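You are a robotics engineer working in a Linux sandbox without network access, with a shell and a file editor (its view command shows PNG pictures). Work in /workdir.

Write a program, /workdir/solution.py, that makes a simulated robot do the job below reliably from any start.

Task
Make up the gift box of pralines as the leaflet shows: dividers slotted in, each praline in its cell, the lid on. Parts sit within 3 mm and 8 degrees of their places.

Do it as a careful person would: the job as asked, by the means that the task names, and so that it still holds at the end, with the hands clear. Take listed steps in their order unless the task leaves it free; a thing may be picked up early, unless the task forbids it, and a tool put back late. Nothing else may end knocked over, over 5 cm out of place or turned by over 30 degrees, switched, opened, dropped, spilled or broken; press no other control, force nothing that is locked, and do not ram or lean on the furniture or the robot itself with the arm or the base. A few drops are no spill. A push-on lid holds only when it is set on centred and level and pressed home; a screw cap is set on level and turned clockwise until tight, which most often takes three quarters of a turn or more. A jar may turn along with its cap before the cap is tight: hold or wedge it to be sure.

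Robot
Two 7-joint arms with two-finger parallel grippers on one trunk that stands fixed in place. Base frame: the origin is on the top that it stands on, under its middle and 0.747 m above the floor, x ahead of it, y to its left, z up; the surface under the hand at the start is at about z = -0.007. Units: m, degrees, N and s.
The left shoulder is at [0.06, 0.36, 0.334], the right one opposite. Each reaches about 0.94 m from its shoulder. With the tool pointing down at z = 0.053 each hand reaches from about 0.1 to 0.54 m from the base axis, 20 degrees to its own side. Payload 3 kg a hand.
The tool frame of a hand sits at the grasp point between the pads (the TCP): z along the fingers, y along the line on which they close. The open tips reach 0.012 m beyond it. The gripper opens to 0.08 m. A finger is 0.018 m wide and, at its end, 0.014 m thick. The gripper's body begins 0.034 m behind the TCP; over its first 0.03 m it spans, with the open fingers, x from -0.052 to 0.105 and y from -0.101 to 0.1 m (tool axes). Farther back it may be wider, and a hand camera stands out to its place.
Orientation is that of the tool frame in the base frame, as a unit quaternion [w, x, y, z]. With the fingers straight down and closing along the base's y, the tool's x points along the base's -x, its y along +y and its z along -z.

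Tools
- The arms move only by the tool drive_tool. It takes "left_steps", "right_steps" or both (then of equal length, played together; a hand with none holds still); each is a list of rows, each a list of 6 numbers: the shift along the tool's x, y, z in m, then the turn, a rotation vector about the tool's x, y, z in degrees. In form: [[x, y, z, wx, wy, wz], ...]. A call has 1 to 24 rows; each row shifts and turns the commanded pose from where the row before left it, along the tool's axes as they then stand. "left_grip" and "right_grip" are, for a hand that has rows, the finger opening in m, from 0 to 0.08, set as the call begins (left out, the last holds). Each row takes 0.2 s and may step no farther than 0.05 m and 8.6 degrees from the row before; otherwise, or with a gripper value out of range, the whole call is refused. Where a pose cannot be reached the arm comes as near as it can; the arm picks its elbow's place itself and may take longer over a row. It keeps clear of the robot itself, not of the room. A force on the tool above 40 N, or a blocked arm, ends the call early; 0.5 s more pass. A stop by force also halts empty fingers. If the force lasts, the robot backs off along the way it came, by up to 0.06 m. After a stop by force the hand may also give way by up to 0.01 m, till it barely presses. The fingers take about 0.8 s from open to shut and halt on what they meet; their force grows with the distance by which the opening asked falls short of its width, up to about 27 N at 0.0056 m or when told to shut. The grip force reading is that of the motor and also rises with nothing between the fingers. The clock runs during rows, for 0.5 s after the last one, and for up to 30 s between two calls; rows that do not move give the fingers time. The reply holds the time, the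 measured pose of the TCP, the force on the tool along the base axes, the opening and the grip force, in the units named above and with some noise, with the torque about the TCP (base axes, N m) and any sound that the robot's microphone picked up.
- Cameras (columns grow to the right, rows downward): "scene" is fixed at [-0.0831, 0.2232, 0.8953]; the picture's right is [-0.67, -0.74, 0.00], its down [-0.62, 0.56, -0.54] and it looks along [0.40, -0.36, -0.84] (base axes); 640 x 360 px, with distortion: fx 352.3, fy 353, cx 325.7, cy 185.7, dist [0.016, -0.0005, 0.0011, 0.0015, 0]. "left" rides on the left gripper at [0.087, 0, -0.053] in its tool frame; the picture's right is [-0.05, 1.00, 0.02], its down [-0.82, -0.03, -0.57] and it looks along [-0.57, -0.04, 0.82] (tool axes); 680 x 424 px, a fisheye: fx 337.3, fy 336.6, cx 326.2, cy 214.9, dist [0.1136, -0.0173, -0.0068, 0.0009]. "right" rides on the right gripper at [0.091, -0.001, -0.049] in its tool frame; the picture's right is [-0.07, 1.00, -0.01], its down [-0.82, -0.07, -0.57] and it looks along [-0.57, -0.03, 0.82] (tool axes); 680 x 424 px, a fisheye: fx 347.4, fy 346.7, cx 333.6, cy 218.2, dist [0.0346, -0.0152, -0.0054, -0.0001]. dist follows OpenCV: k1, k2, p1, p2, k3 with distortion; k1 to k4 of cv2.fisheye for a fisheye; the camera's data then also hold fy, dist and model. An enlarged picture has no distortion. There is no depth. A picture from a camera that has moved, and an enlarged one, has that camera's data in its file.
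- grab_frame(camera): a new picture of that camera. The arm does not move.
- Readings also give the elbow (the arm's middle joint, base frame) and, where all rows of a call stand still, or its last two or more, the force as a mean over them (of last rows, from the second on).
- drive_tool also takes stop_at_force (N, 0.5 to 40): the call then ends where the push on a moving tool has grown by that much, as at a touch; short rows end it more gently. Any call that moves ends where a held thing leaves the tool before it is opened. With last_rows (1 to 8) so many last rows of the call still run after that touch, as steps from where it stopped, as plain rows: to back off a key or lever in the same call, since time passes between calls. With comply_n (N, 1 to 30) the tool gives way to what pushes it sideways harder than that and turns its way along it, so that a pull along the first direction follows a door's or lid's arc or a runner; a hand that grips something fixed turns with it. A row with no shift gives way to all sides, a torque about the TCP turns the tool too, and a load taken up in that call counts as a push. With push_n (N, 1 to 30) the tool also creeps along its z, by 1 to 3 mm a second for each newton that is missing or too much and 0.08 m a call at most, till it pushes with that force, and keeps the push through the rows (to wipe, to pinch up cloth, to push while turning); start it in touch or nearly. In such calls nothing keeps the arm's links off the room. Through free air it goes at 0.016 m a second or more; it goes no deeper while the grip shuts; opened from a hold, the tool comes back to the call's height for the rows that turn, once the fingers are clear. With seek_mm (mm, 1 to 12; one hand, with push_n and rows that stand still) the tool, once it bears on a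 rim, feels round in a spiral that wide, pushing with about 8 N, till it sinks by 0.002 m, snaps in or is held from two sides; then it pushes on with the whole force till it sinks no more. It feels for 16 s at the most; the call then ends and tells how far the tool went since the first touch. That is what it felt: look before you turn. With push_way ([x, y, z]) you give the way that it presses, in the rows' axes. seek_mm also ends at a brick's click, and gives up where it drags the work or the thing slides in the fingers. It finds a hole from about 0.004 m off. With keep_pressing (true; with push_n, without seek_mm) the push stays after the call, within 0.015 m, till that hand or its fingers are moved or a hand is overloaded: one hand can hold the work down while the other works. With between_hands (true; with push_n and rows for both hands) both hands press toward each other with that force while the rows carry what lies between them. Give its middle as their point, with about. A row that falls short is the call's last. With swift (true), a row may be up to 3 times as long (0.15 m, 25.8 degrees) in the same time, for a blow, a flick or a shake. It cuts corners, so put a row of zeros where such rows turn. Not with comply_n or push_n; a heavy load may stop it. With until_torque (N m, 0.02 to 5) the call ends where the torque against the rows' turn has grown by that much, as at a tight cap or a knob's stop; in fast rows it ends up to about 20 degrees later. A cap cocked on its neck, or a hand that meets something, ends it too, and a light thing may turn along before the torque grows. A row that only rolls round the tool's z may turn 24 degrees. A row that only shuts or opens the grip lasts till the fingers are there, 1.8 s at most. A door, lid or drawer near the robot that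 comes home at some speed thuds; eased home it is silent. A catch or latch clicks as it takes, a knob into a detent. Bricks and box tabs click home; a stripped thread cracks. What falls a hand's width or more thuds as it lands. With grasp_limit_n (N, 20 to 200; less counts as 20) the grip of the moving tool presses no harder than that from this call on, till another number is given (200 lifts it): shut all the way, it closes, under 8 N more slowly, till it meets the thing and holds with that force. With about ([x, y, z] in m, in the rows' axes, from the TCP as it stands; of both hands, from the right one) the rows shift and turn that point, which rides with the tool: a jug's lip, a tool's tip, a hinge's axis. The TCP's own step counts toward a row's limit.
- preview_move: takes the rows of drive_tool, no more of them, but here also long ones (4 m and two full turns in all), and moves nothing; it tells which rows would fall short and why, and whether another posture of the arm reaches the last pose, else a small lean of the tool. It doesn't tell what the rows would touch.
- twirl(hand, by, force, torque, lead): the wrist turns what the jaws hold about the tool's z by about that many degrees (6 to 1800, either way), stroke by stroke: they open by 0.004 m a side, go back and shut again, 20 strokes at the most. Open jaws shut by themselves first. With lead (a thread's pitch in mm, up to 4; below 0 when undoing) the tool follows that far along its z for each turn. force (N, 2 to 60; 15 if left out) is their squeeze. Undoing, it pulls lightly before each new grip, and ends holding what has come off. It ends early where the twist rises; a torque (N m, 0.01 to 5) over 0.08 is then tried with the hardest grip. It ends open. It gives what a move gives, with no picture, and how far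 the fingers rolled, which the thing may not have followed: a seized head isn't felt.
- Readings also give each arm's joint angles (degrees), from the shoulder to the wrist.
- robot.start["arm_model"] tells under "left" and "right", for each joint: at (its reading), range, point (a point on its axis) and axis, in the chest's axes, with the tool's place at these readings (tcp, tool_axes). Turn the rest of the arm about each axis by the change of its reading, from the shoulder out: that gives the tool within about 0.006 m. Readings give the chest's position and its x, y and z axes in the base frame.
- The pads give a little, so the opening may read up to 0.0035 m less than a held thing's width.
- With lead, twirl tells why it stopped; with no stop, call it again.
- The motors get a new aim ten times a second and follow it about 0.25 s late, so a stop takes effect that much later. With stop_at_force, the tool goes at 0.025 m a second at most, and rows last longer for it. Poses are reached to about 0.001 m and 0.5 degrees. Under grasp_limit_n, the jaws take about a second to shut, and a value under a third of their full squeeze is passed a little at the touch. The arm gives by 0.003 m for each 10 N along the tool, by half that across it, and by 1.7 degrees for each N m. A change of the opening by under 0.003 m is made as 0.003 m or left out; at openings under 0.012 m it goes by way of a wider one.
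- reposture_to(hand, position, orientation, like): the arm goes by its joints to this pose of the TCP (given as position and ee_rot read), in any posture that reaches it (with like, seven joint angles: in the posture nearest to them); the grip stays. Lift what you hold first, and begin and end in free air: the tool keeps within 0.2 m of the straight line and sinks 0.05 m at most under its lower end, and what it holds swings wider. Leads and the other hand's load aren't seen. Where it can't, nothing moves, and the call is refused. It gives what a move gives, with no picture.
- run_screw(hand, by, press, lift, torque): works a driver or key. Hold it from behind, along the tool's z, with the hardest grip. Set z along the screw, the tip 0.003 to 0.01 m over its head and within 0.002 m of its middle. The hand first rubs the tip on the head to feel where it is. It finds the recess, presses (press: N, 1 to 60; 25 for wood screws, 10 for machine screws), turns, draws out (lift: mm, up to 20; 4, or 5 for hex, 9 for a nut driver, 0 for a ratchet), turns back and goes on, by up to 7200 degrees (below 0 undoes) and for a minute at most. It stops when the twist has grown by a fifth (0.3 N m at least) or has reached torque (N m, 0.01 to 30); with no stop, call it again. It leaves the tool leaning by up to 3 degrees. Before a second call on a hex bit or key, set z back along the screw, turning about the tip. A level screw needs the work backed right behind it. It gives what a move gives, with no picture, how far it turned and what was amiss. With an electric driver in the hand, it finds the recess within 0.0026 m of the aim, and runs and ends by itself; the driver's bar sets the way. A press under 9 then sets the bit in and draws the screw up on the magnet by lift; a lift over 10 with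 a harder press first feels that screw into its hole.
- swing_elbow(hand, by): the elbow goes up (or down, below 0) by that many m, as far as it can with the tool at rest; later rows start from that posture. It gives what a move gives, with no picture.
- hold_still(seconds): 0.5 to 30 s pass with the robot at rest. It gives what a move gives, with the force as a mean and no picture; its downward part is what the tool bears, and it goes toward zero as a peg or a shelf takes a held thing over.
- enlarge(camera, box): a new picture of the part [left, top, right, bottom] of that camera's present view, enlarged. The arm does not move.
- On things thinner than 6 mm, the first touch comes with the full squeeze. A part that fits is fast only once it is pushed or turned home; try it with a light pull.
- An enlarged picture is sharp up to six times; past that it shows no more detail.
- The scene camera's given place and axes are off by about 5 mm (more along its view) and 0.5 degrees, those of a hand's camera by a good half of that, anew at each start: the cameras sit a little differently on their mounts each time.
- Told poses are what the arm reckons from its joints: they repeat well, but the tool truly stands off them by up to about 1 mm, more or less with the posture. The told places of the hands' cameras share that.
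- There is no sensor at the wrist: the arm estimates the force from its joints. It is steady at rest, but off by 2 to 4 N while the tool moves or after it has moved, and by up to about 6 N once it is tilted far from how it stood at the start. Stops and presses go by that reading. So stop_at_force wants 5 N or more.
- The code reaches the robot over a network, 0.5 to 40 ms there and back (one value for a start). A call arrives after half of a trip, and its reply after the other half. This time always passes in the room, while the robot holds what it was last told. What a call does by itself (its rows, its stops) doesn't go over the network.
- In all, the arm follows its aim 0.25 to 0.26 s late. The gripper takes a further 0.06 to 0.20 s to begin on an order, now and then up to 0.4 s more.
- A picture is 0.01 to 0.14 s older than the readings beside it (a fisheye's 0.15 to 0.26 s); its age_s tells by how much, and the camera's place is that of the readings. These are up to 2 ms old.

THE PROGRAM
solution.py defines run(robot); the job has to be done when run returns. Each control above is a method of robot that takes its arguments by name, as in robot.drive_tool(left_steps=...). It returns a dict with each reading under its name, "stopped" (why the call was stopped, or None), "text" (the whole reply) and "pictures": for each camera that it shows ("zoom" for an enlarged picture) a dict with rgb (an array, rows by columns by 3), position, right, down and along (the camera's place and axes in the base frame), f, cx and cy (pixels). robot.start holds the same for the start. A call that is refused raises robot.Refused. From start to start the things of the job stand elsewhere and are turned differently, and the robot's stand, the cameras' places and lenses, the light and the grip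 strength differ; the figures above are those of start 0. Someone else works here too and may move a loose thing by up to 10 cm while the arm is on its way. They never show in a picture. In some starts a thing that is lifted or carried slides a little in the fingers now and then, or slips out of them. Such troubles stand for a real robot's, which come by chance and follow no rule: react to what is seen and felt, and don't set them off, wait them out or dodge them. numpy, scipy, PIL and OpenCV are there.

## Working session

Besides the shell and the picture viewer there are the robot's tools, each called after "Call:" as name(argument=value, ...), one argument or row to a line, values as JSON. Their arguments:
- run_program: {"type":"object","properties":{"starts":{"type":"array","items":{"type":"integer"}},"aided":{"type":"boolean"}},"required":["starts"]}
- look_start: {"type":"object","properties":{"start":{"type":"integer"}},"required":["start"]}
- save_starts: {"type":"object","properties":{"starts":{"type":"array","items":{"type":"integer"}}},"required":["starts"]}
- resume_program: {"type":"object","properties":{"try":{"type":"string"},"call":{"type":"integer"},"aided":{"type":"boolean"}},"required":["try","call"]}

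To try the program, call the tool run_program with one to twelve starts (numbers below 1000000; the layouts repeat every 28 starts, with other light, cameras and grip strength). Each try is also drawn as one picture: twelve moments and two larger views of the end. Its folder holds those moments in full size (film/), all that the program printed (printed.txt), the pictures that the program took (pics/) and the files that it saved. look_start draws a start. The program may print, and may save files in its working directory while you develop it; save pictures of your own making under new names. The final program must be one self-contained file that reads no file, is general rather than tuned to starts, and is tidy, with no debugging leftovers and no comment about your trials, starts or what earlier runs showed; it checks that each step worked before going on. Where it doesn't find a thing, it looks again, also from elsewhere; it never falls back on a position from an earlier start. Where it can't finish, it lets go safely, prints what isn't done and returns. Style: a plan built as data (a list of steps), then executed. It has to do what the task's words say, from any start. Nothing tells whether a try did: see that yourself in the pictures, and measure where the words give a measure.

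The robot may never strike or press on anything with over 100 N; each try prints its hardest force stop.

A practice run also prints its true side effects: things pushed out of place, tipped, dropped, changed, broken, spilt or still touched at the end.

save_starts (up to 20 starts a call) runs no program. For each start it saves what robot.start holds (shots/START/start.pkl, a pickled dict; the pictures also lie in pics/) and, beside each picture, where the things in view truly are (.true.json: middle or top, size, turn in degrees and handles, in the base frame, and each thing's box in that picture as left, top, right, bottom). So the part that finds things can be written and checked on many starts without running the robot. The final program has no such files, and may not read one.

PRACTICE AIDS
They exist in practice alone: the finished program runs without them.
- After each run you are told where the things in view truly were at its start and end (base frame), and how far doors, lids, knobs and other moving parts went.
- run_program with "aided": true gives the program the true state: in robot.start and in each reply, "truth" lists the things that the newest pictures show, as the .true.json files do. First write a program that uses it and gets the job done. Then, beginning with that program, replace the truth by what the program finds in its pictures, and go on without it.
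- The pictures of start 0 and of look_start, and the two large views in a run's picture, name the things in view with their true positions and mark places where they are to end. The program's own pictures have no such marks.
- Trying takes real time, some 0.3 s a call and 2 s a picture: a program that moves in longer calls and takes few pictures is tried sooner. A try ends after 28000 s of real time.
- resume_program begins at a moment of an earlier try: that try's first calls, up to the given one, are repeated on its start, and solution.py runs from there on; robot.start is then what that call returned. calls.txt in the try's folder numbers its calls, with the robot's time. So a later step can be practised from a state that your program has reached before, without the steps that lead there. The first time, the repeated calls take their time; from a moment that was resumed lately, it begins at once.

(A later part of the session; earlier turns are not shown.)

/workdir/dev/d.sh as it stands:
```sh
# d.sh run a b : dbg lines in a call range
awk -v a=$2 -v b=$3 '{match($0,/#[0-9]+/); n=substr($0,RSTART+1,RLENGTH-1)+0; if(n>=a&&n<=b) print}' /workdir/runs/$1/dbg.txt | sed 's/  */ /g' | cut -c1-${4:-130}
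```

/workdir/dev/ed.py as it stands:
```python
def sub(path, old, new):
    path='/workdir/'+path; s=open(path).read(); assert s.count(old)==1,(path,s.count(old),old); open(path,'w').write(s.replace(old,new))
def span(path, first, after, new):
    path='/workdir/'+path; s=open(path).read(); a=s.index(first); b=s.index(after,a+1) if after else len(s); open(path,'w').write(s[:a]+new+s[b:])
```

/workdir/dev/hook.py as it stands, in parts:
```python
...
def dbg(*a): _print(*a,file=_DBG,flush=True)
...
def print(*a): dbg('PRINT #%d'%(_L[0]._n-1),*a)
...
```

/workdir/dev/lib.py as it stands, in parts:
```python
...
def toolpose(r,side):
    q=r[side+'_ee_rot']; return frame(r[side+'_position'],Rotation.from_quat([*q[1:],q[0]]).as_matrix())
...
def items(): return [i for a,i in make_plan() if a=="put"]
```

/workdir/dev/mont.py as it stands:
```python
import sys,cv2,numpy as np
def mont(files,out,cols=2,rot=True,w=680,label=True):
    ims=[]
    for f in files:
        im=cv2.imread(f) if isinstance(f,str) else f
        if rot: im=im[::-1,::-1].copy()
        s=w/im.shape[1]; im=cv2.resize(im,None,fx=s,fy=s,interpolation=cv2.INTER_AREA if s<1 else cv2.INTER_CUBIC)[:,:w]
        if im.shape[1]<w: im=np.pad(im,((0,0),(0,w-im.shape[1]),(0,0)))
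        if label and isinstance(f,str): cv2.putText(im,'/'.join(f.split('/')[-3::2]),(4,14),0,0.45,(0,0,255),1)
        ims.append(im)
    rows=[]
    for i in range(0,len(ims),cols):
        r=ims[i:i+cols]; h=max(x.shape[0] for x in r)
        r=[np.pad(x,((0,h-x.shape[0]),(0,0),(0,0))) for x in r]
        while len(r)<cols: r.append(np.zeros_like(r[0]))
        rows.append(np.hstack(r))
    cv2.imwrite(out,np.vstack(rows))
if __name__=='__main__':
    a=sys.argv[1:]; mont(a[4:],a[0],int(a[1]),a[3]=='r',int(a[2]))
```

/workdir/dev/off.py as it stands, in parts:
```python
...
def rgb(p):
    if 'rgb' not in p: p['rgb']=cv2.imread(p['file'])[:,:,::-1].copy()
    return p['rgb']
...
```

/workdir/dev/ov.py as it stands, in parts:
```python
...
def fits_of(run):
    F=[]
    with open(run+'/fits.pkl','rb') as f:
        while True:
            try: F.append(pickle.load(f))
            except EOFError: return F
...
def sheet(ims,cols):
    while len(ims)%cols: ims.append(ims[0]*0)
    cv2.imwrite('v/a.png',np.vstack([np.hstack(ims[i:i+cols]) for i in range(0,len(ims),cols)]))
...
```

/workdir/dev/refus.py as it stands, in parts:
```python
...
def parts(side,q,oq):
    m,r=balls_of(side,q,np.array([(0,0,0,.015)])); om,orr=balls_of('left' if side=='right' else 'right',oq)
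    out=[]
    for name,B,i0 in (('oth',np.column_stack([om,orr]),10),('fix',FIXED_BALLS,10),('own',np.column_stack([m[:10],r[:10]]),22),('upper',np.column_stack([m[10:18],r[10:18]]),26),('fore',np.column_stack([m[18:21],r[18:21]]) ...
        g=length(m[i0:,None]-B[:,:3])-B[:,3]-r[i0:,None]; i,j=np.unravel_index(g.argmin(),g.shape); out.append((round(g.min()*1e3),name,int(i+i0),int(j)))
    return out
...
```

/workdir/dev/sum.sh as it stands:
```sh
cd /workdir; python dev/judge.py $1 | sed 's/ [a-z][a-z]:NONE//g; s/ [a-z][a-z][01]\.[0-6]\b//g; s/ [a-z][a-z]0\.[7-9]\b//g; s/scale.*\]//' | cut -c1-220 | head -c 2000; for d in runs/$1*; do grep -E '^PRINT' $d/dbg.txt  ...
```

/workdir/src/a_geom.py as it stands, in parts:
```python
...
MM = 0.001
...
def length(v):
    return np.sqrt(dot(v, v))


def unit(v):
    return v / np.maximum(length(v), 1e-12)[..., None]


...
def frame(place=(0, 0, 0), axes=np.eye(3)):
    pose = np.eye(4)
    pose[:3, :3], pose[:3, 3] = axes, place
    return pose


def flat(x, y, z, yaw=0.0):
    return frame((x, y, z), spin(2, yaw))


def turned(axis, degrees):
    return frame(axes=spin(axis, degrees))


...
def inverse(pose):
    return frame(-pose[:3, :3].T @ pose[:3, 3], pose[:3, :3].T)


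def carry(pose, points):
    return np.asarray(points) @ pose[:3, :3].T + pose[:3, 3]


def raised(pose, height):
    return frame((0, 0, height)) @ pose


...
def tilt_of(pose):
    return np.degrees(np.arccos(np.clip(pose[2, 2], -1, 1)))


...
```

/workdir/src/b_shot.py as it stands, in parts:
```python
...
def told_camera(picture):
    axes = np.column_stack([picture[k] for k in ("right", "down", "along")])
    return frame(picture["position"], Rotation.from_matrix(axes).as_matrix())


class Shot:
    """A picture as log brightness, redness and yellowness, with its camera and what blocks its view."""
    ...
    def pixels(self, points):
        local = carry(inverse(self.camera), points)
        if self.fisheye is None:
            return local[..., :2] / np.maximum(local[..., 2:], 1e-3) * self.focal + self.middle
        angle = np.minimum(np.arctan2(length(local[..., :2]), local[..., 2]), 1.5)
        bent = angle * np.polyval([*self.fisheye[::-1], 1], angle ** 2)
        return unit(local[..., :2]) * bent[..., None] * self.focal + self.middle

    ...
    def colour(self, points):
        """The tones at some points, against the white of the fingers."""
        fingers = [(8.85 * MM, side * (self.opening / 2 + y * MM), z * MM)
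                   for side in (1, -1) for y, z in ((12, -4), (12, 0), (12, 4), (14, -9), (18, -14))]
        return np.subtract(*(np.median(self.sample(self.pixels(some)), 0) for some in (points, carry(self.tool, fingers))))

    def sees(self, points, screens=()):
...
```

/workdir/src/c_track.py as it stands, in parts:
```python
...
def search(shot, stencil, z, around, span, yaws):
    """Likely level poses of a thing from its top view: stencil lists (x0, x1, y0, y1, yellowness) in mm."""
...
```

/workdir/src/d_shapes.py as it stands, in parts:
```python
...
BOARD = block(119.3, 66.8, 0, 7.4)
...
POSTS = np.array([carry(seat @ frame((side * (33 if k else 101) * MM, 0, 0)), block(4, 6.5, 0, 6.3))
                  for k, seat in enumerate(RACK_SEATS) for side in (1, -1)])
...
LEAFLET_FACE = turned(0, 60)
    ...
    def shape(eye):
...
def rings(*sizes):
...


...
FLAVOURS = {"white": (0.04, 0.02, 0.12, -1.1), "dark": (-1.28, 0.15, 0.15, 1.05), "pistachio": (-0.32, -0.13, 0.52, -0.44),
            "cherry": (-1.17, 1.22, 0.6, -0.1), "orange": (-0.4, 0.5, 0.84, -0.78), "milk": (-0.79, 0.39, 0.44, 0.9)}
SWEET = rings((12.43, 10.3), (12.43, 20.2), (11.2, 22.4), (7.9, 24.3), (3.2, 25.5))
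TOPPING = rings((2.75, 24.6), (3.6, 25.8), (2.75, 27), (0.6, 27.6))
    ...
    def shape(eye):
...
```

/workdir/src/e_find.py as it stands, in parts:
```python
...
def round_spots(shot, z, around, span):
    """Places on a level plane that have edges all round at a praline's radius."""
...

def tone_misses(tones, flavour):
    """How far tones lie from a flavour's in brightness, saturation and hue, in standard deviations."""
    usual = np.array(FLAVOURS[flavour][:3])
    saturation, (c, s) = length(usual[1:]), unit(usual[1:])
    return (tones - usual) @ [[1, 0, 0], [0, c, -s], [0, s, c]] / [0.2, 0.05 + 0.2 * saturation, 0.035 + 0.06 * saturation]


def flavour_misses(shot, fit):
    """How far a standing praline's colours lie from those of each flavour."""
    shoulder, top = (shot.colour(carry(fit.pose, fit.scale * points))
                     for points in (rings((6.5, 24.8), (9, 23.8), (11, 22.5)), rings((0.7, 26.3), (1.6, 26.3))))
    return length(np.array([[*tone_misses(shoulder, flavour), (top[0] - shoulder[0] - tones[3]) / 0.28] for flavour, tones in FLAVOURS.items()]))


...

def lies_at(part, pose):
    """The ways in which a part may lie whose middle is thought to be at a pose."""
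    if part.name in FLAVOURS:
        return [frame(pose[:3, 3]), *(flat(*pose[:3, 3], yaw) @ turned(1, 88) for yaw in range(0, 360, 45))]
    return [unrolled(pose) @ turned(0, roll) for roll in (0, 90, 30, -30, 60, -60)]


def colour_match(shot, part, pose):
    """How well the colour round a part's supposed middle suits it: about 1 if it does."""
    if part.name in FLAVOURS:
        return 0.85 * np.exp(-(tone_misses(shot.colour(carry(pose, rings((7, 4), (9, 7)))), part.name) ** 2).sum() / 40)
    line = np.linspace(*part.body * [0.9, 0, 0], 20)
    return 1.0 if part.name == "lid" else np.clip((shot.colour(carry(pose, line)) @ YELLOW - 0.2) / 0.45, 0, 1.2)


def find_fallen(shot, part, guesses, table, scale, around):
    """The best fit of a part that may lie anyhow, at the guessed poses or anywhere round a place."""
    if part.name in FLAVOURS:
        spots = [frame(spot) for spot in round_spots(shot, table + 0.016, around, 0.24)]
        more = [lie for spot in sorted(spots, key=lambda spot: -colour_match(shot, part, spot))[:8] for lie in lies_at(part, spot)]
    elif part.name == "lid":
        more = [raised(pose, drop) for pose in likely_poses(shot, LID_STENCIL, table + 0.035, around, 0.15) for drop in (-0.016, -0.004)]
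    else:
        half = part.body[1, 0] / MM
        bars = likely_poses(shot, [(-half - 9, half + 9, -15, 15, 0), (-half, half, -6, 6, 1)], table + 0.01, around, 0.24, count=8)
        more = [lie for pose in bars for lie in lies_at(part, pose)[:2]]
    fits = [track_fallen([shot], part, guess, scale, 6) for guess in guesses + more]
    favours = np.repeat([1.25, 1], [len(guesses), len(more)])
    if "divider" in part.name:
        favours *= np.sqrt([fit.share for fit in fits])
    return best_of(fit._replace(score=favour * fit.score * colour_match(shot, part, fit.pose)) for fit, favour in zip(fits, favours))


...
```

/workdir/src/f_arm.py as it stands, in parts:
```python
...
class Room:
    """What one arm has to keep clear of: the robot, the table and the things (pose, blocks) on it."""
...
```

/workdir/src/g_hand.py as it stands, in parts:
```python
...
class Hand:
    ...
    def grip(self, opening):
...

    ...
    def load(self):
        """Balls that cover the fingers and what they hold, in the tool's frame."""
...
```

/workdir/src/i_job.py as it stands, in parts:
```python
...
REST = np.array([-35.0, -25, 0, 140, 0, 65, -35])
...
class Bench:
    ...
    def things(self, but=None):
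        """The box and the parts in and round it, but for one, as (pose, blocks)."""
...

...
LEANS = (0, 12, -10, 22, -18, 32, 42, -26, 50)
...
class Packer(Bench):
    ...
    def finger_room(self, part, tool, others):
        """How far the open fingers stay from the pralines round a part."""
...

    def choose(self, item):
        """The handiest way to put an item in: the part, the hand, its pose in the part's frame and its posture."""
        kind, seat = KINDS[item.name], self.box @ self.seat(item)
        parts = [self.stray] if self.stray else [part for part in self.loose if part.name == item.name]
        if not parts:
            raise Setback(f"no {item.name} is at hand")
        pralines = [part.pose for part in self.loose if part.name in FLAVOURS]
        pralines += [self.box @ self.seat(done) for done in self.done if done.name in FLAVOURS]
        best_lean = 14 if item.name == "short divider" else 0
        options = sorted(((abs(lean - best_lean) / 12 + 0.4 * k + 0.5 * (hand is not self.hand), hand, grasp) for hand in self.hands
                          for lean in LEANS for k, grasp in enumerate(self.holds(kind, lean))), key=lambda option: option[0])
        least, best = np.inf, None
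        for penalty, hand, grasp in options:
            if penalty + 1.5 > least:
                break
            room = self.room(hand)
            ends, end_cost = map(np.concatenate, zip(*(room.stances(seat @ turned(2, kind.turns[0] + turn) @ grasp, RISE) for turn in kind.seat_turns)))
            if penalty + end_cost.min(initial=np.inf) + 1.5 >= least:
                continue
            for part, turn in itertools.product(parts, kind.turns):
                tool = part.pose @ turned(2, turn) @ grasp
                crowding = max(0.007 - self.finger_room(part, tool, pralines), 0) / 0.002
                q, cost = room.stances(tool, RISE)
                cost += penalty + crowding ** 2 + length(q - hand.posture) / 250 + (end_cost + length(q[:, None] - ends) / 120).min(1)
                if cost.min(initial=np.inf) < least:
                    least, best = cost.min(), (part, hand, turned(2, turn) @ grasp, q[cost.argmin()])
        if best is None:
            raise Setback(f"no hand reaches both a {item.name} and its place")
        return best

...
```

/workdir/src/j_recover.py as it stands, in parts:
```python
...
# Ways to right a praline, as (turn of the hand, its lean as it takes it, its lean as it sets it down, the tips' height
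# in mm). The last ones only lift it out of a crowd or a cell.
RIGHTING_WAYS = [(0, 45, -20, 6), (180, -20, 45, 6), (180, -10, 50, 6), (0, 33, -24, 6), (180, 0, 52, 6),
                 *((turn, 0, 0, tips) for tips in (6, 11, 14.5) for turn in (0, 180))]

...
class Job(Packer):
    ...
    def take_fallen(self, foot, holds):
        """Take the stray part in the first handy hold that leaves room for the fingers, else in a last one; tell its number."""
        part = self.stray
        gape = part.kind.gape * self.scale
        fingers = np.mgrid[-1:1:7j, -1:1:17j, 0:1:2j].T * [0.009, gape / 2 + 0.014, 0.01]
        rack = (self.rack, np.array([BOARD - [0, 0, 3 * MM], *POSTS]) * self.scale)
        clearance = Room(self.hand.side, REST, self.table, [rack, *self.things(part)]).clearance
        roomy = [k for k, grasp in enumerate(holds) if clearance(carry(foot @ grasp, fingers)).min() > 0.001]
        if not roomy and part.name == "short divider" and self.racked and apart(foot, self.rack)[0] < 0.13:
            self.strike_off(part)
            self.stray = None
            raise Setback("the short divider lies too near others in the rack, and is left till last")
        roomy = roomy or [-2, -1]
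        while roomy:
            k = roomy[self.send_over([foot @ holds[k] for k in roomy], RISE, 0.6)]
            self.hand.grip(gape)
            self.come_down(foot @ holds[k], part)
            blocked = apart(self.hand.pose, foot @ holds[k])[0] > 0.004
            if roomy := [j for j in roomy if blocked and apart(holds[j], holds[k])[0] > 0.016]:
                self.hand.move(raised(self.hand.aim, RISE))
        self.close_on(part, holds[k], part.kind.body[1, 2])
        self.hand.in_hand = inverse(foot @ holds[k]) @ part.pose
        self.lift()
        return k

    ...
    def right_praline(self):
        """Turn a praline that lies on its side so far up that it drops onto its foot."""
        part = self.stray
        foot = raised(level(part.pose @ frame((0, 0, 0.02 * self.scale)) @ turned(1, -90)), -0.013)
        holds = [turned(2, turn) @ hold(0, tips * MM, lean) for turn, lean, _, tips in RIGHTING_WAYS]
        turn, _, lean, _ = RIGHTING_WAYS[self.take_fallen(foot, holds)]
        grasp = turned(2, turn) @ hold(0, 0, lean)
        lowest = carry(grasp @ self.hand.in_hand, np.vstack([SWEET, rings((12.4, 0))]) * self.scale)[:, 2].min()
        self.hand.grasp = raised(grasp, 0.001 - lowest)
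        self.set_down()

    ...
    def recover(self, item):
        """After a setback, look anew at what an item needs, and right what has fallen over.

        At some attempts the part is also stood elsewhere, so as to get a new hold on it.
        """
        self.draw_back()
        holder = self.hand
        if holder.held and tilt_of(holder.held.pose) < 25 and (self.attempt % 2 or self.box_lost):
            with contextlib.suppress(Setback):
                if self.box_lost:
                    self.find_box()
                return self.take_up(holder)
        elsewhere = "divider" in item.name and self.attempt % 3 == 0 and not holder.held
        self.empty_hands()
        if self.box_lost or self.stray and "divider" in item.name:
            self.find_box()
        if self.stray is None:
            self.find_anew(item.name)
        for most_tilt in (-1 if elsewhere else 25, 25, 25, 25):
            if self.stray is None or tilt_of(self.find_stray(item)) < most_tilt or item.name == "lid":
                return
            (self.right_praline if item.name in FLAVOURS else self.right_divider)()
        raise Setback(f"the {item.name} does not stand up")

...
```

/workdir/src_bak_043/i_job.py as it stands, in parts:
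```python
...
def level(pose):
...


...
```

```bash
cd /workdir; cat > dev/t_leaf.py <<'E'
from lib import *
from ov import sheet
import re
ims=[]
for run in sorted(sum((glob.glob('runs/'+a+'*') for a in sys.argv[1:]),[])):
    L,P=load(run); T=open(run+'/dbg.txt').read()
    m=re.search(r'leaflet p \[(.*?)\] yaw (\S+).* s (\S+)',T); p=np.array(m[1].split(),float)*MM; pose=flat(*p,float(m[2])); s=float(m[3])
    n=int(re.findall(r'#(\d+) good\? survey',T)[-1]); pic=[q for q in P.values() if q['n']<=n][-1]; rgb(pic)
    shot=Shot(pic,told_camera(pic),np.eye(4),.08)
    g=np.mgrid[90:30:66j,90:200:120j]; pts=np.stack([g[1],g[0],0*g[0]],-1)*MM*s
    px=shot.pixels(carry(pose@LEAFLET_FACE,pts.reshape(-1,3))).reshape(66,120,2).astype('f4')
    ims.append(cv2.remap(np.ascontiguousarray(pic['rgb'][...,::-1]),px[...,0],px[...,1],cv2.INTER_CUBIC))
sheet(ims,8)
E
python dev/t_leaf.py 047 051 052 2>&1 | tail -n 4 | head -c 1000
```

```text
(no output)
```

View /workdir/v/a.png

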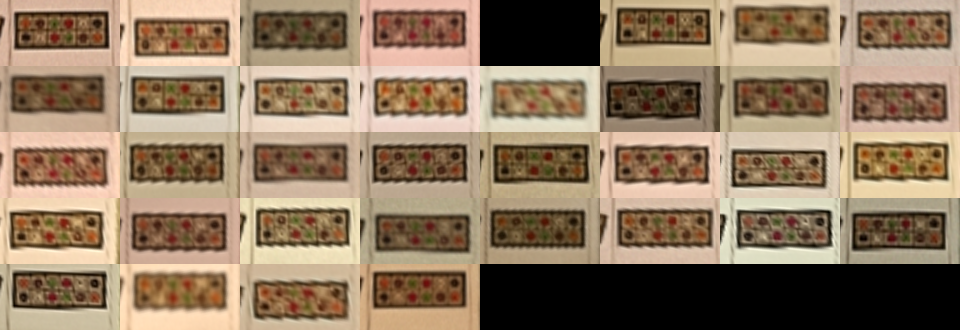

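```bash
cd /workdir; cat > dev/t_x.py <<'E'
from lib import *
from ov import sheet
ims=[]
for run in sorted(glob.glob('runs/04[0-9]*')+glob.glob('runs/051*')):
    try: L,P=load(run)
    except Exception: continue
    R={n:r for n,_,_,r in L}; seen={}
    for p in P.values():
        for t in R.get(p['n'],{}).get('truth') or []:
            if t['name'].endswith(' praline') and t.get('tilt',0)>110:
                seen.setdefault((t['name'],tuple(t['centre']),t['tilt'],tuple(t['size'])),[]).append(p)
    for k,ps in seen.items():
        if len(ps)<3: continue
        print(run,k,len(ps)); ps=sorted(ps,key=lambda p:length(np.array(p['position'])-k[1])/p['f']); c=0
        for p in ps:
            rgb(p); s=Shot(p,told_camera(p),np.eye(4),.08); u=s.pixels(np.array(k[1])); r=.022*p['f']/length(np.array(p['position'])-k[1]); H,W=p['rgb'].shape[:2]
            if not(r<u[0]<W-r and r<u[1]<H-r): continue
            ims.append(cv2.resize(cv2.getRectSubPix(np.ascontiguousarray(p['rgb'][...,::-1]),(int(2*r),)*2,tuple(map(float,u))),(150,150),interpolation=cv2.INTER_CUBIC)); c+=1
            if c==6: break
sheet(ims,6)
E
python dev/t_x.py 2>&1 | tail -n 12 | head -c 1800
```

```text
runs/041_start32 ('white praline', (0.153, -0.256, 0.018), 162, (0.029, 0.029, 0.027)) 628
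runs/051_start224 ('white praline', (0.336, -0.202, 0.007), 156, (0.029, 0.029, 0.027)) 6
runs/051_start224 ('white praline', (0.336, -0.203, 0.007), 156, (0.029, 0.029, 0.027)) 324
```

View /workdir/v/a.png

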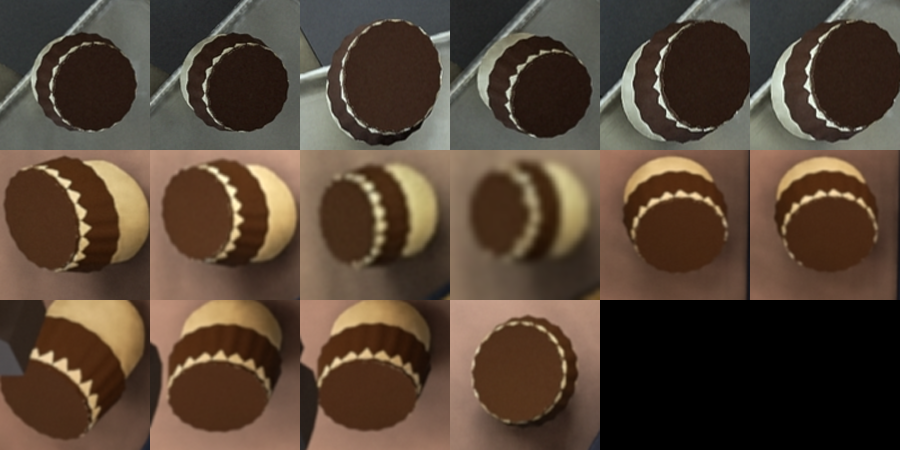

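```bash
cd /workdir; sh dev/d.sh 051_start232 925 990 140 | grep -v -E "sight|look_over|check [a-z]* cpu" | head -c 3000; echo ...; sh dev/d.sh 051_start232 1040 1145 140 | grep -E "see_box|lid|set_down" | tail -n 14 | head -c 1500; python dev/ov.py 051_start232 2 500 0 0 680 424 941 963
```

```text
 #925 see_part p [606.2 291.3 -7.8] yaw 90.32 tilt [ 0.16 -0.06] s 1.0272 score 0.93 share 0.73
 #927 see_part p [606.5 291.2 -7.4] yaw 90.32 tilt [ 0.09 -0.07] s 1.0272 score 0.93 share 0.73
 #931 see_held [ 0.5 -0.2 -0.1 -172.9 -0.1 -49.9] score 0.95 share 0.65
 #931 see_held [ 0.5 -0.2 -0.1 -172.9 -0.1 -49.9] score 0.95 share 0.65
#932 place lid cpu 167
#940 put_in cpu 170
 #941 see_held [ 0.5 -0.2 0. -172.9 -0. -49.8] score 0.89 share 0.65
 #941 see_held [ 0.5 -0.2 0. -172.9 -0. -49.8] score 0.89 share 0.65
 #941 see_box p [175. 160. -8.3] yaw 170.20 tilt [0. 0.] s 1.0272 score 0.00 share 0.00
!! #941 put_in: the box is not where it was
!! #941 place: the box is not where it was
PRINT #941 Setback with the lid: the box is not where it was.
#942 recover lid cpu 170
#944 find_box cpu 170
 #952 good? find_box p [172.2 160.8 -7.1] yaw 170.38 tilt [-0.02 -0.05] s 1.0270 score 0.55 share 1.00
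 #952 find_box p [172.2 160.7 -7.1] yaw 170.35 tilt [-0.02 -0.08] s 1.0273 score 0.55 share 1.00
 #952 find_box p [130.2 167.3 -7.6] yaw 170.46 tilt [-0.05 -0.05] s 1.0157 score 0.43 share 1.00
 #952 find_box p [212.3 153.4 -8. ] yaw 170.30 tilt [ 0.02 -0.05] s 1.0171 score 0.39 share 1.00
 #956 find_box p [173.1 159.1 -7.4] yaw 170.44 tilt [0.25 0.12] s 1.0273 score 0.76 share 0.81
 #956 good? find_box p [173.1 159.1 -7.4] yaw 170.44 tilt [0.25 0.12] s 1.0273 score 0.76 share 0.81
#960 place lid cpu 172
#962 put_in cpu 172
 #963 see_held [ 0.5 -0.2 0.1 -172.9 -0. -49.8] score 0.88 share 0.65
 #963 see_held [ 0.5 -0.2 0.1 -172.9 -0. -49.8] score 0.88 share 0.65
 #963 see_box p [173.1 159.1 -7. ] yaw 170.44 tilt [0. 0.] s 1.0272 score 0.00 share 0.00
!! #963 put_in: the box is not where it was
!! #963 place: the box is not where it was
PRINT #963 Setback with the lid: the box is not where it was.
#964 recover lid cpu 172
#966 find_box cpu 172
 #973 good? find_box p [172.3 159.6 -7.7] yaw -9.67 tilt [ 0.1 -0.01] s 1.0203 score 0.54 share 1.00
 #973 find_box p [172.3 159.6 -7.8] yaw -9.76 tilt [ 0.22 -0.02] s 1.0200 score 0.54 share 1.00
 #973 find_box p [211.1 153. -9. ] yaw -9.61 tilt [ 0.11 -0.02] s 1.0059 score 0.42 share 1.00
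 #973 find_box p [142.9 165.8 -8.2] yaw -9.61 tilt [ 0.09 -0.06] s 1.0333 score 0.38 share 1.00
 #977 find_box p [173.2 159.3 -6. ] yaw -9.58 tilt [ 0.08 -0.1 ] s 1.0200 score 0.75 share 0.81
 #977 good? find_box p [173.2 159.3 -6. ] yaw -9.58 tilt [ 0.08 -0.1 ] s 1.0200 score 0.75 share 0.81
#981 place lid cpu 174
#983 put_in cpu 174
 #984 see_held [ 0.5 -0.2 0.1 -172.9 -0. -49.8] score 0.88 share 0.65
 #984 see_held [ 0.5 -0.2 0.1 -172.9 -0. -49.8] score 0.88 share 0.65
 #984 see_box p [173.2 159.3 -7. ] yaw 170.42 tilt [0. 0.] s 1.0272 score 0.00 share 0.00
!! #984 put_in: the box is not where it was
!! #984 place: the box is not where it was
PRINT #984 Setback with the lid: the box is not where it was.
#985 recover lid cpu 174
#987 find_box cpu 174
...
#1069 recover lid cpu 183
#1086 place lid cpu 185
 #1089 see_box p [173. 159. -7.] yaw 170.41 tilt [0. 0.] s 1.0272 score 0.00 share 0.00
PRINT #1089 Setback with the lid: the box is not where it was.
#1090 recover lid cpu 185
#1107 place lid cpu 187
 #1110 see_box p [173.2 159.3 -7. ] yaw 170.42 tilt [0. 0.] s 1.0272 score 0.00 share 0.00
PRINT #1110 Setback with the lid: the box is not where it was.
#1111 recover lid cpu 187
#1128 place lid cpu 189
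 #1131 see_box p [173.3 159.3 -7. ] yaw 170.41 tilt [0. 0.] s 1.0272 score 0.00 share 0.00
PRINT #1131 Setback with the lid: the box is not where it was.
PRINT #1131 Stopped, as the lid could not be put in its place. Not done: lid.
#1134 set_down cpu 189
```

View /workdir/v/a.png

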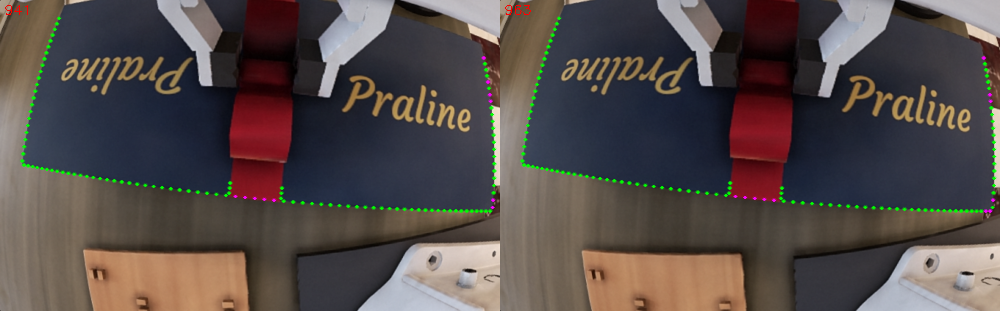

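```bash
cd /workdir; sed -i 's/| head -n 10; done/| (head -n 6; grep Stopped $d\/dbg.txt | cut -c1-120); done/' dev/sum.sh; grep -l "Stopped, as" runs/04[2-9]*/dbg.txt runs/05*/dbg.txt | tr '\n' ' ' | head -c 1500; cat > dev/t_x.py <<'E'
from lib import *
from ov import fits_of
D={}
for run in sorted(sum((glob.glob('runs/'+a+'*') for a in ('042','043','047','051','052')),[])):
    F=fits_of(run)
    for a,b in zip(F,F[1:]):
        if a[1]=='see_held' and b[1]=='see_box' and a[0]==b[0] and b[8]>.015 and a[4][2]!=1.5:
            T=b[7]; lean=round(np.degrees(np.arcsin(T[2,0]))); h=(a[5][0][2,3]-b[2][2,3])*1e3
            D.setdefault((min(LEANS,key=lambda l:abs(l-lean)),h>35),[]).append((b[5][2],b[5][3]))
for k in sorted(D): v=np.array(D[k]); print(k,len(v),'score min/med',v[:,0].min().round(2),np.median(v[:,0]).round(2),'share',v[:,1].min().round(2),np.median(v[:,1]).round(2))
E
echo; python dev/t_x.py | head -c 2000; cat src/c_track.py | sed -n '/^def track/,/^def search/p' | head -c 3500
```

```text
runs/042_start69/dbg.txt runs/043_start65/dbg.txt runs/050_start224/dbg.txt runs/051_start224/dbg.txt runs/051_start226/dbg.txt runs/051_start230/dbg.txt runs/051_start232/dbg.txt 
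(0, np.True_) 106 score min/med 0.68 0.87 share 0.18 0.27
(12, np.True_) 2 score min/med 0.76 0.83 share 0.18 0.24
(32, np.True_) 10 score min/med 0.0 0.0 share 0.0 0.0
def track(shots, shape, pose, scale, slack, screens=()):
    """Fit a shape near a pose; slack is the doubt in its shift (mm), its turn (degrees) and its scale."""
    slack, move = np.multiply(slack, [MM, MM, MM, 1, 1, 1, 1]), np.zeros(7)

    def placed(points, more=0):
        step = (move + more) * slack
        return carry(pose @ nudge(step), points * scale * (1 + step[6]))

    for stage in range(3):
        drawn = [shape(carry(inverse(pose @ nudge(move * slack)), shot.eye) / scale) for shot in shots]
        seen = [pieces[shot.sees(placed(pieces[:, :3]), screens)] for shot, pieces in zip(shots, drawn)]
        traces = [Trace(shot, pieces, placed) for shot, pieces in zip(shots, seen) if len(pieces) > 7]
        if not traces:
            return Fit(pose, scale, 0.0, 0.0)
        if stage == 0:
            move = likeliest_move(traces)
            continue
        rates, strength, offsets = map(np.concatenate, zip(*(trace.profiles() for trace in traces)))
        change = np.zeros(7)
        for width in (3.0, 2.5, 2.0, 1.5, 1.2, 1.2)[stage - 1:]:
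            support = strength * np.exp(-0.5 * ((offsets - (rates @ change)[:, None]) / width) ** 2)
            weights, found = support.max(1), offsets[np.arange(len(rates)), support.argmax(1)]
            stiffness = rates.T @ (0.3 * weights[:, None] * rates) + np.eye(7)
            change = np.linalg.solve(stiffness, rates.T @ (0.3 * weights * found) - move)
        move = move + change
    return Fit(pose @ nudge(move * slack), scale * (1 + move[6] * slack[6]), weights.mean(), len(rates) / sum(map(len, drawn)))


def search(shot, stencil, z, around, span, yaws):
```

```bash
cd /workdir; ls -t dev/*.py | head -40 | tr '\n' ' '; grep -l "find_fallen" dev/*.py; cat src/b_shot.py | head -c 4500; sed -n '/^_is_good/,$p' dev/hook.py | head -c 2500
```

```text
dev/t_x.py dev/t_leaf.py dev/t_off.py dev/t_slips.py dev/fake.py dev/names.py dev/t1.py dev/t_los.py dev/t_first.py dev/probe_full.py dev/t_marg.py dev/probe_grip5.py dev/t_pinch.py dev/t_sb.py dev/t_st5.py dev/t_st4.py dev/x.py dev/t_st3.py dev/probe_div.py dev/hook.py dev/t_st2.py dev/t_st1.py dev/cases.py dev/replay.py dev/tt.py dev/t_post.py dev/t_ins.py dev/t_lid.py dev/t_st.py dev/t_th2.py dev/t_th.py dev/t_rk2.py dev/t_rk.py dev/t_inh.py dev/tr.py dev/t_pin.py dev/pp.py dev/t_ease.py dev/t18c.py dev/t18b.py dev/t_st.py
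dev/t_st4.py
dev/z.py
# ---------------------------------------------------------------- pictures

TONES = np.array([[0.33, 1.0, 0.5], [0.5, -1.0, 0.5], [0.17, 0.0, -1.0]], np.float32)
BRIGHT, RED, YELLOW = np.eye(3)
ANY = np.zeros(3)


def pierced(eye, points, blocks):
    """Which of the sight lines from the eye to the points pass through a block [low, high]."""
    hit = np.zeros(points.shape[:-1], bool)
    sight = points - eye
    limit = 1 - 0.6 * MM / length(sight)
    pace = 1 / np.where(sight == 0, 1e-12, sight)
    for low, high in blocks:
        a, b = (low - eye) * pace, (high - eye) * pace
        enter, leave = np.minimum(a, b).max(-1), np.maximum(a, b).min(-1)
        hit |= (enter < leave) & (leave > 0) & (enter < limit)
    return hit


def gripper_blocks(opening):
    finger = np.array([[[-11, -1, -8], [11, 16, 14]], [[-11, 5, -20], [11, 30, -4]],
                       [[-13, 15, -36], [13, 48, -14]]]) * MM + [0, opening / 2, 0]
    return np.vstack([finger, finger * [1, -1, 1], np.array([[[-52, -101, -64], [34, 101, -32]]]) * MM])


def told_camera(picture):
    axes = np.column_stack([picture[k] for k in ("right", "down", "along")])
    return frame(picture["position"], Rotation.from_matrix(axes).as_matrix())


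class Shot:
    """A picture as log brightness, redness and yellowness, with its camera and what blocks its view."""

    def __init__(self, picture, tool, mount, opening):
        self.camera = tool @ mount
        self.eye, self.tool, self.opening = self.camera[:3, 3], tool, opening
        self.focal = np.array([picture["f"], picture.get("fy", picture["f"])])
        self.middle = np.array([picture["cx"], picture["cy"]])
        self.fisheye = picture.get("dist")
        self.smooth = cv2.GaussianBlur(np.asarray(picture["rgb"], np.float32), (0, 0), 0.6)
        self.tones = np.log(self.smooth + 25) @ TONES
        self.screens = [(tool, gripper_blocks(opening))]

    def pixels(self, points):
        local = carry(inverse(self.camera), points)
        if self.fisheye is None:
            return local[..., :2] / np.maximum(local[..., 2:], 1e-3) * self.focal + self.middle
        angle = np.minimum(np.arctan2(length(local[..., :2]), local[..., 2]), 1.5)
        bent = angle * np.polyval([*self.fisheye[::-1], 1], angle ** 2)
        return unit(local[..., :2]) * bent[..., None] * self.focal + self.middle

    def sample(self, pixels, image=None):
        image = self.tones if image is None else image
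        grid = pixels.astype(np.float32).reshape(len(pixels), -1, 2)
        values = cv2.remap(image, grid, None, cv2.INTER_CUBIC, borderMode=cv2.BORDER_REPLICATE)
        return values.reshape(pixels.shape[:-1] + image.shape[2:])

    def colour(self, points):
        """The tones at some points, against the white of the fingers."""
        fingers = [(8.85 * MM, side * (self.opening / 2 + y * MM), z * MM)
                   for side in (1, -1) for y, z in ((12, -4), (12, 0), (12, 4), (14, -9), (18, -14))]
        return np.subtract(*(np.median(self.sample(self.pixels(some)), 0) for some in (points, carry(self.tool, fingers))))

    def sees(self, points, screens=()):
        pixels = self.pixels(points)
        seen = ((pixels > 3) & (pixels < np.array(self.tones.shape[1::-1]) - 4)).all(-1)
        seen &= unit(points - self.eye) @ self.camera[:3, 2] > 0.55
        for pose, blocks in [*self.screens, *screens]:
            back = inverse(pose)
            seen[seen] = ~pierced(carry(back, self.eye), carry(back, points[seen]), blocks)
        return seen

    def plan(self, low, high, z, pitch):
        """The picture laid on a level plane: its points, their tones and which of them are seen."""
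        x, y = np.meshgrid(np.arange(low[0], high[0], pitch), np.arange(low[1], high[1], pitch))
        points = np.stack([x, y, np.full_like(x, z)], -1)
        spread = 0.35 * pitch * self.focal[0] / max(self.eye[2] - z, 0.05)
        return points, self.sample(self.pixels(points), cv2.GaussianBlur(self.tones, (0, 0), spread)), self.sees(points)


_is_good=is_good
def is_good(fit,score):
    import sys
    dbg('   #%d'%(_L[0]._n-1),'good?',sys._getframe(1).f_code.co_name,_ps(fit)[:90] if fit.pose is not None else None); return _is_good(fit,score)
_deal,_D=deal_flavours,[None]
def deal_flavours(*a):
    r=_deal(*a); _D[0]=' '.join('%s%.2f'%(n[:2],s) for n,p,s in r); return r
def items(): return [i for a,i in make_plan() if a=="put"]

_mf=measure_fallen
def measure_fallen(*a):
    f=_mf(*a); dbg('   #%d'%(_L[0]._n-1),'measured',_ps(f)); return f
```

```bash
cd /workdir; cat > dev/t_x.py <<'E'
from lib import *
from ov import fits_of, shot_of
for run,c in (('runs/041_start32',(0.153,-0.256,0.018)),('runs/051_start224',(0.336,-0.203,0.007))):
    L,P=load(run); R={n:r for n,_,_,r in L}; out=[]
    for p in P.values():
        t=[t for t in R.get(p['n'],{}).get('truth') or [] if tuple(t['centre'])==c]
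        if not t or 'dist' not in p or len(p['dist'])!=4: continue
        d=np.array(p['position'])-c
        if unit(d)[2]<.9 or length(d)>.4: continue
        n=p['n']; side=[kw for k,_,kw,_ in L if k==n][0].get('camera')
        if not side: continue
        while 'left_position' not in R[n]: n-=1
        if R[n][side+'_opening']<.07: continue
        rgb(p); T=toolpose(R[n],side); s=Shot(p,T,inverse(T)@told_camera(p),R[n][side+'_opening'])
        if s.sees(np.array([c])).all(): out.append(s.colour(rings((2,12),(4,12))+c))
        if len(out)>25: break
    print(run,len(out),np.median(out,0).round(2),np.std(out,0).round(2))
E
python dev/t_x.py 2>&1 | tail -n 5 | head -c 800; cat dev/t_st4.py | head -c 2500
```

```text
runs/041_start32 26 [-1.4   0.34  0.32] [0.15 0.05 0.05]
runs/051_start224 23 [-1.31  0.26  0.38] [0.05 0.03 0.02]
"""every wide view: stage 1; and stage 2 where close views of its best candidate exist"""
from cases import *
from multiprocessing import Pool
W=[]
for c in get_cases():
    tr=[t for v in c['views'] for t in v['truth'] or []]; b=[t for t in tr if 'praline box' in t['name'] and 'lid' not in t['name']]
    if b and length(np.subtract(b[0]['centre'],c['box'][:3,3])[:2])>.003 or not c['clean']: continue
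    V=c['views']
    for k,v in enumerate(V):
        if not v['zoom'] and v['tool'][2,3]-c['table']>.22: W.append((c,k))
def one(i):
    c,k=W[i]; j=cjob(c); part=j.stray; V=c['views']; s=cshot(V[k]); middle=frame(part.body.mean(0)); word=part.name.split()[0]+' gold'
    s.screens.append((j.leaflet.pose @ LEAFLET_FACE, [LEAFLET * j.leaflet.scale]))
    g=[raised(part.pose, min(j.table + 0.008 - part.pose[2, 3], 0)) @ middle, j.box @ j.seat(Item(*c['item'])) @ middle]
    place=carry(s.camera,(0,-.15*.35,.35))[:2]
    f=find_fallen(j.masked(s),part,g,j.table,j.scale,place)
    if f.pose is None: return None
    def true(f): return any((lambda d:abs(d[0])<.5*part.body[1,0] and length(d[1:])<.016)(carry(inverse(f.pose),t['centre'])) for t in c['true'])
    out=[i,true(f),f.score,f.share]
    if k+1<len(V) and V[k+1]['zoom']:
        Z=[j.masked(cshot(v)) for v in V[k+1:k+6] if v['zoom']]
        if all(cshot(v).sees(f.pose[None,:3,3]).all() for v in V[k+1:k+6] if v['zoom']):
            f=measure_fallen(Z,part,f.pose,j.scale); out+=[true(f),f.score,f.share,min(colour_match(cshot(V[min(k+4,len(V)-2)]),part,f.pose)+.2,1)]
    return out,f.pose
if __name__=='__main__':
    with Pool(2) as p: S=[s for s in p.map(one,range(len(W))) if s]
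    pickle.dump(S,open('/tmp/st4.pkl','wb')); q=lambda a:np.percentile(a,[0,3,10,50,90,100]).round(2) if len(a) else None
    A=np.array([s[:4] for s,_ in S],float); B=np.array([s for s,_ in S if len(s)>4],float)
    for v in (1,0):
        a=A[A[:,1]==v]; b=B[B[:,4]==v]; print(v,'st1',len(a),q(a[:,2]*a[:,3]),'st2',len(b),q(b[:,5]*b[:,6]*b[:,7]))
    for s,p in S:
        c,k=W[s[0]]
        if len(s)>4 and (s[5]*s[6]*s[7]<.5 if s[4] else s[5]*s[6]*s[7]>.38) or not s[1] and (s[2]*s[3]>.42 or k==0): print('%s/%d.%d%s'%(c['run'][1:3]+c['run'][-3:],c['n'],k,c['item'][0][0]),where(c,p[:3,3]),' '.join('%.2g'%v for v in s[1:]))
```

```bash
cd /workdir; grep -A2 "def tilt_of" src/a_geom.py; grep -A3 "def level" src/a_geom.py; cat dev/cases.py | head -c 3000; echo; cat dev/replay.py | head -c 3000
```

```text
def tilt_of(pose):
    return np.degrees(np.arccos(np.clip(pose[2, 2], -1, 1)))

def level(pose):
    return flat(*pose[:3, 3], yaw_of(pose))


from lib import *
def true_pose(t):
    return t['centre'],t['yaw'],t.get('tilt',0)
def get_cases(pat='*'):
    out=[]
    for f in sorted(glob.glob('/workdir/dev/cases/%s.pkl'%pat)):
        cs=pickle.load(open(f,'rb')); run=os.path.basename(f)[:-4]; L,_=load('/workdir/runs/'+run)
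        gave=[int(l.split('#')[1].split()[0]) for l in open('/workdir/runs/%s/dbg.txt'%run,errors='ignore') if 'GAVE UP' in l]
        for c in cs:
            name=c['item'][0]
            if 'divider' not in name or not c['views']: continue
            s=c['scale']; word=name.split()[0]+' gold'
            known=[carry(p,(0,0,.0066)) for nm,p in c['loose'] if nm==name]+[carry(c['box'],np.array([*seat[:2],FLOOR+.0066])*s) for nm,seat in c['done'] if nm==name]
            ts={tuple(t['centre']):t for v in c['views'] for t in (v['truth'] or []) if word in t['name']}
            ts=[t for t in ts.values() if all(length(np.subtract(t['centre'],k))>.005 for k in known) or t.get('tilt',0)>10]
            c['true']=sorted(ts,key=lambda t:length(np.subtract(t['centre'],c['pose'][:3,3]))); c['clean']=not gave or c['n']<gave[0]
            out.append(c)
    return out
def where(c,p):
    b=carry(inverse(c['box']),p); r=carry(inverse(c['rack']),p)
    return 'box' if abs(b[0])<.14 and abs(b[1])<.06 else 'rack' if abs(r[0])<.125 and abs(r[1])<.075 else 'table'
def err(c,pose,t):
    """along, across, z, yaw, tilt errors of a foot pose"""
    m=carry(pose,(0,0,.0066)); d=carry(inverse(flat(*t['centre'],t['yaw'])),m)*1e3
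    return np.r_[d,(yaw_of(pose)-t['yaw']+90)%180-90,tilt_of(pose)-t.get('tilt',0)]
if __name__=='__main__':
    last=None
    for c in get_cases(*sys.argv[1:]):
        if not c['clean']: continue
        t=c['true'][0] if c['true'] else None
        key=(c['run'],t and tuple(t['centre']))
        if key==last: continue
        last=key
        print(c['run'][-3:],c['n'],c['item'][0][0],len(c['views']),t and '%s t%d h%d'%(where(c,t['centre']),t.get('tilt',0),1e3*(t['centre'][2]-c['table'])),None if t is None or c['found'] is None else ' '.join('%d'%round(v) for v in err(c,c['found'],t)))
def cshot(v):
    p=dict(v['pic']); rgb(p); return Shot(p,v['tool'],v['mount'],v['opening'])
def cjob(c):
    j=Job.__new__(Job); j.table,j.scale,j.box,j.rack=c['table'],c['scale'],c['box'],c['rack']; j.leaflet=Fit(*c['leaflet'])
    j.done=[Item(*i) for i in c['done']]; j.loose=[Part(n,p,j.scale) for n,p in c['loose']]; j.stray=Part(c['item'][0],c['pose'],j.scale); j.loose.append(j.stray)
    j.racked={k:min(j.loose,key=lambda p:apart(p.pose,j.rack@j.sized(RACK_SEATS[k]))[0]) for k in c['racked']}
    return j
def tile(c,s,poses,w=300,half=.16):
    t=c['true'][0]; pts,tones,seen=s.plan(np.subtract(t['centre'][:2],half),np.add(t['centre'][:2],half),t['centre'][2],2*half/w); im=tonepic(tones)[:w,:w].copy()
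    for pose,col in poses:
        if pose is None: continue
        b=KINDS[c['item'][0]].body*c['scale']
        for q in carry(pose,corners_of(b)):
            q=s.eye+(q-s.e
"""replay.py RUNDIRNAME: replays a try and saves the state and the views of each find_stray"""
import os; os.environ['OMP_NUM_THREADS']=os.environ['OPENBLAS_NUM_THREADS']='1'
import sys,pickle,tempfile; sys.path.insert(0,'/workdir/dev')
from off import load,rgb
import numpy as np
d='/workdir/runs/'+sys.argv[1]; L,P=load(d); os.chdir(tempfile.mkdtemp())
G={'__name__':'sol'}; exec(compile(open(d+'/solution.py').read().replace("with open('fits.pkl','ab') as o:","if 0:").replace("with open('log.pkl','ab') as f:","if 0:"),'sol','exec'),G)
class Done(BaseException): pass
class R:
    class Refused(Exception): pass
    def __init__(s):
        s.start=L[0][3]; s.n=1; [rgb(p) for p in s.start['pictures'].values()]
    def __getattr__(s,name):
        def call(**kw):
            if s.n>=len(L) or L[s.n][1]!=name: raise Done(s.n,name)
            r=dict(L[s.n][3]); s.n+=1
            if 'refused' in r: raise s.Refused(r['refused'])
            if name in('grab_frame','enlarge'): r['pictures']={c:dict(p,rgb=rgb(dict(p))) for c,p in r['pictures'].items()}
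            return r
        return call
robot=R(); cases=[]; cur=[None]; Job,Hand=G['Job'],G['Hand']; fs,lk=Job.find_stray,Hand.look
def look(self,window=None):
    s=lk(self,window)
    if cur[0] is not None and sys._getframe(1).f_code.co_name!='calibrate' and sys._getframe(2).f_code.co_name!='calibrate':
        e=L[robot.n-1]; p=list(e[3]['pictures'].values())[0]
        cur[0]['views'].append(dict(n=e[0],zoom=window is not None,pic={k:v for k,v in p.items() if k not in('rgb','reply','last')},tool=s.tool,mount=self.mount,opening=s.opening,truth=e[3].get('truth')))
    return s
def find_stray(self,item):
    cur[0]=c=dict(run=sys.argv[1],n=robot.n,item=tuple(item),pose=self.stray.pose.copy(),box=self.box,rack=self.rack,racked=list(self.racked),done=[tuple(i) for i in self.done],loose=[(p.name,p.pose) for p in self.loose if p is not self.stray],table=self.table,scale=self.scale,leaflet=tuple(self.leaflet),views=[],found=None)
    cases.append(c)
    try: c['found']=fs(self,item); return c['found']
    finally: cur[0]=None
Hand.look=look; Job.find_stray=find_stray
try: G['run'](robot)
except Done as e: print('diverged',e)
print(sys.argv[1],robot.n,len(L),len(cases)); pickle.dump(cases,open('/workdir/dev/cases/'+sys.argv[1]+'.pkl','wb'))
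```

```bash
cd /workdir; ls dev/cases | tr '\n' ' ' | head -c 900; nproc; (ls runs | grep '^051' | xargs -P 2 -n 1 python dev/replay.py > /tmp/replay.txt 2>&1 &) ; cd dev; python - <<'E'
from ed import *
sub('src/d_shapes.py','SWEET = rings(','CUP_TONES = (-1.35, 0.3, 0.35)\nSWEET = rings(')
sub('src/e_find.py','''def tone_misses(tones, flavour):
    """How far tones lie from a flavour's in brightness, saturation and hue, in standard deviations."""
    usual = np.array(FLAVOURS[flavour][:3])
''','''def tone_misses(tones, usual):
    """How far tones lie from the usual ones in brightness, saturation and hue, in standard deviations."""
    usual = np.array(usual[:3])
''')
sub('src/e_find.py','tone_misses(shoulder, flavour), (top[0] - shoulder[0] - tones[3]) / 0.28] for flavour, tones in FLAVOURS.items()]','tone_misses(shoulder, tones), (top[0] - shoulder[0] - tones[3]) / 0.28] for tones in FLAVOURS.values()]')
sub('src/e_find.py','''def lies_at(part, pose):
    """The ways in which a part may lie whose middle is thought to be at a pose."""
''','''def on_its_head(pose):
    return tilt_of(pose) > 135


def lies_at(part, pose):
    """The ways in which a part may lie whose middle is thought to be at a pose."""
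    if part.name in FLAVOURS and on_its_head(pose):
        return [flat(*pose[:3, 3], yaw) @ turned(1, 160) for yaw in range(0, 360, 90)]
''')
sub('src/e_find.py','''        return 0.85 * np.exp(-(tone_misses(shot.colour(carry(pose, rings((7, 4), (9, 7)))), part.name) ** 2).sum() / 40)
''','''        points, usual = (rings((1, -13), (2, -13)), CUP_TONES) if on_its_head(pose) else (rings((7, 4), (9, 7)), FLAVOURS[part.name])
        return 0.85 * np.exp(-(tone_misses(shot.colour(carry(pose, points)), usual) ** 2).sum() / 40)
''')
sub('src/e_find.py','''        spots = [frame(spot) for spot in round_spots(shot, table + 0.016, around, 0.24)]
        more = [lie for spot in sorted(spots, key=lambda spot: -colour_match(shot, part, spot))[:8]''','''        spots = [frame(spot) @ turned(0, roll) for spot in round_spots(shot, table + 0.016, around, 0.24) for roll in (0, 180)]
        more = [lie for spot in sorted(spots, key=lambda spot: -colour_match(shot, part, spot))[:10]''')
sub('src/j_recover.py','''# in mm). The last ones only lift it out of a crowd or a cell.''','''# in mm). The last ones only lift it out from beside the robot, a crowd or a cell.''')
sub('src/j_recover.py','''                 *((turn, 0, 0, tips) for tips in (6, 11, 14.5) for turn in (0, 180))]''','''                 *((turn, lean, lean, tips) for lean, tips in ((0, 6), (25, 6), (50, 6), (0, 11), (0, 14.5)) for turn in (0, 180))]''')
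sub('src/j_recover.py','''        """Turn a praline that lies on its side so far up that it drops onto its foot."""
        part = self.stray
        foot = raised(level(part.pose @ frame((0, 0, 0.02 * self.scale)) @ turned(1, -90)), -0.013)
''','''        """Turn a fallen praline so far that it drops from its head onto its side, or from its side onto its foot."""
        part = self.stray
        waist = frame((0, 0, (0.012 if on_its_head(part.pose) else 0.02) * self.scale))
        foot = raised(level(part.pose @ waist @ turned(1, -90)), -0.013)
''')
sub('src/j_recover.py','(self.attempt % 2 or self.box_lost):','(self.attempt % 2 or self.box_lost and self.attempt % 4):')
sub('src/j_recover.py','''        gape = part.kind.gape * self.scale
        fingers = np.mgrid[-1:1:7j, -1:1:17j, 0:1:2j].T * [0.009, gape / 2 + 0.014, 0.01]
        rack = (self.rack, np.array([BOARD - [0, 0, 3 * MM], *POSTS]) * self.scale)
        clearance = Room(self.hand.side, REST, self.table, [rack, *self.things(part)]).clearance
        roomy = [k for k, grasp in enumerate(holds) if clearance(carry(foot @ grasp, fingers)).min() > 0.001]
''','''        roomy = [k for k, grasp in enumerate(holds) if self.fingers_fit(part, foot @ grasp)]
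''')
sub('src/j_recover.py','self.hand.grip(gape)','self.hand.grip(part.kind.gape * self.scale)')
sub('src/i_job.py','''    def choose(self, item):''','''    def fingers_fit(self, part, tool):
        """Whether the open fingers round a stray part stay clear of the rack, the box and the other parts."""
        fingers = np.mgrid[-1:1:7j, -1:1:17j, 0:1:2j].T * [0.009, part.kind.gape * self.scale / 2 + 0.014, 0.01]
        rack = (self.rack, np.array([BOARD - [0, 0, 3 * MM], *POSTS]) * self.scale)
        return Room(self.hand.side, REST, self.table, [rack, *self.things(part)]).clearance(carry(tool, fingers)).min() > 0.001

    def choose(self, item):''')
sub('src/i_job.py','''                crowding = max(0.007 - self.finger_room(part, tool, pralines), 0) / 0.002
''','''                crowding = max(0.007 - self.finger_room(part, tool, pralines), 0) / 0.002
                crowding += 2 * (part is self.stray and not self.fingers_fit(part, tool))
''')
E
cd ..; grep -n "tone_misses" src/*.py | cut -c1-120; grep -n "BOX_SIDES =\|^RIM\|FLOOR, \|FLOOR =" src/d_shapes.py | head -5
```

```text
043_start65.pkl 044_start149.pkl 044_start157.pkl 044_start160.pkl 044_start162.pkl 044_start164.pkl 044_start165.pkl 044_start166.pkl 044_start167.pkl 045_start149.pkl 045_start160.pkl 045_start162.pkl 045_start164.pkl 045_start165.pkl 045_start166.pkl 045_start168.pkl 045_start171.pkl 2
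src/e_find.py:50:def tone_misses(tones, usual):
src/e_find.py:61:    return length(np.array([[*tone_misses(shoulder, tones), (top[0] - shoulder[0] - tones[3]) / 0.28] f
src/e_find.py:108:        return 0.85 * np.exp(-(tone_misses(shot.colour(carry(pose, points)), usual) ** 2).sum() / 40)
12:RIM, FLOOR, CELL = 17.2 * MM, 3.6 * MM, 40 * MM
14:BOX_SIDES = both_ways(np.array([[[120, -46, 3], [126, 46, 16.5]], [[-126, 40, 3], [126, 46, 16.5]]]) * MM)
26:TRAY_FLOOR = 4 * MM
```

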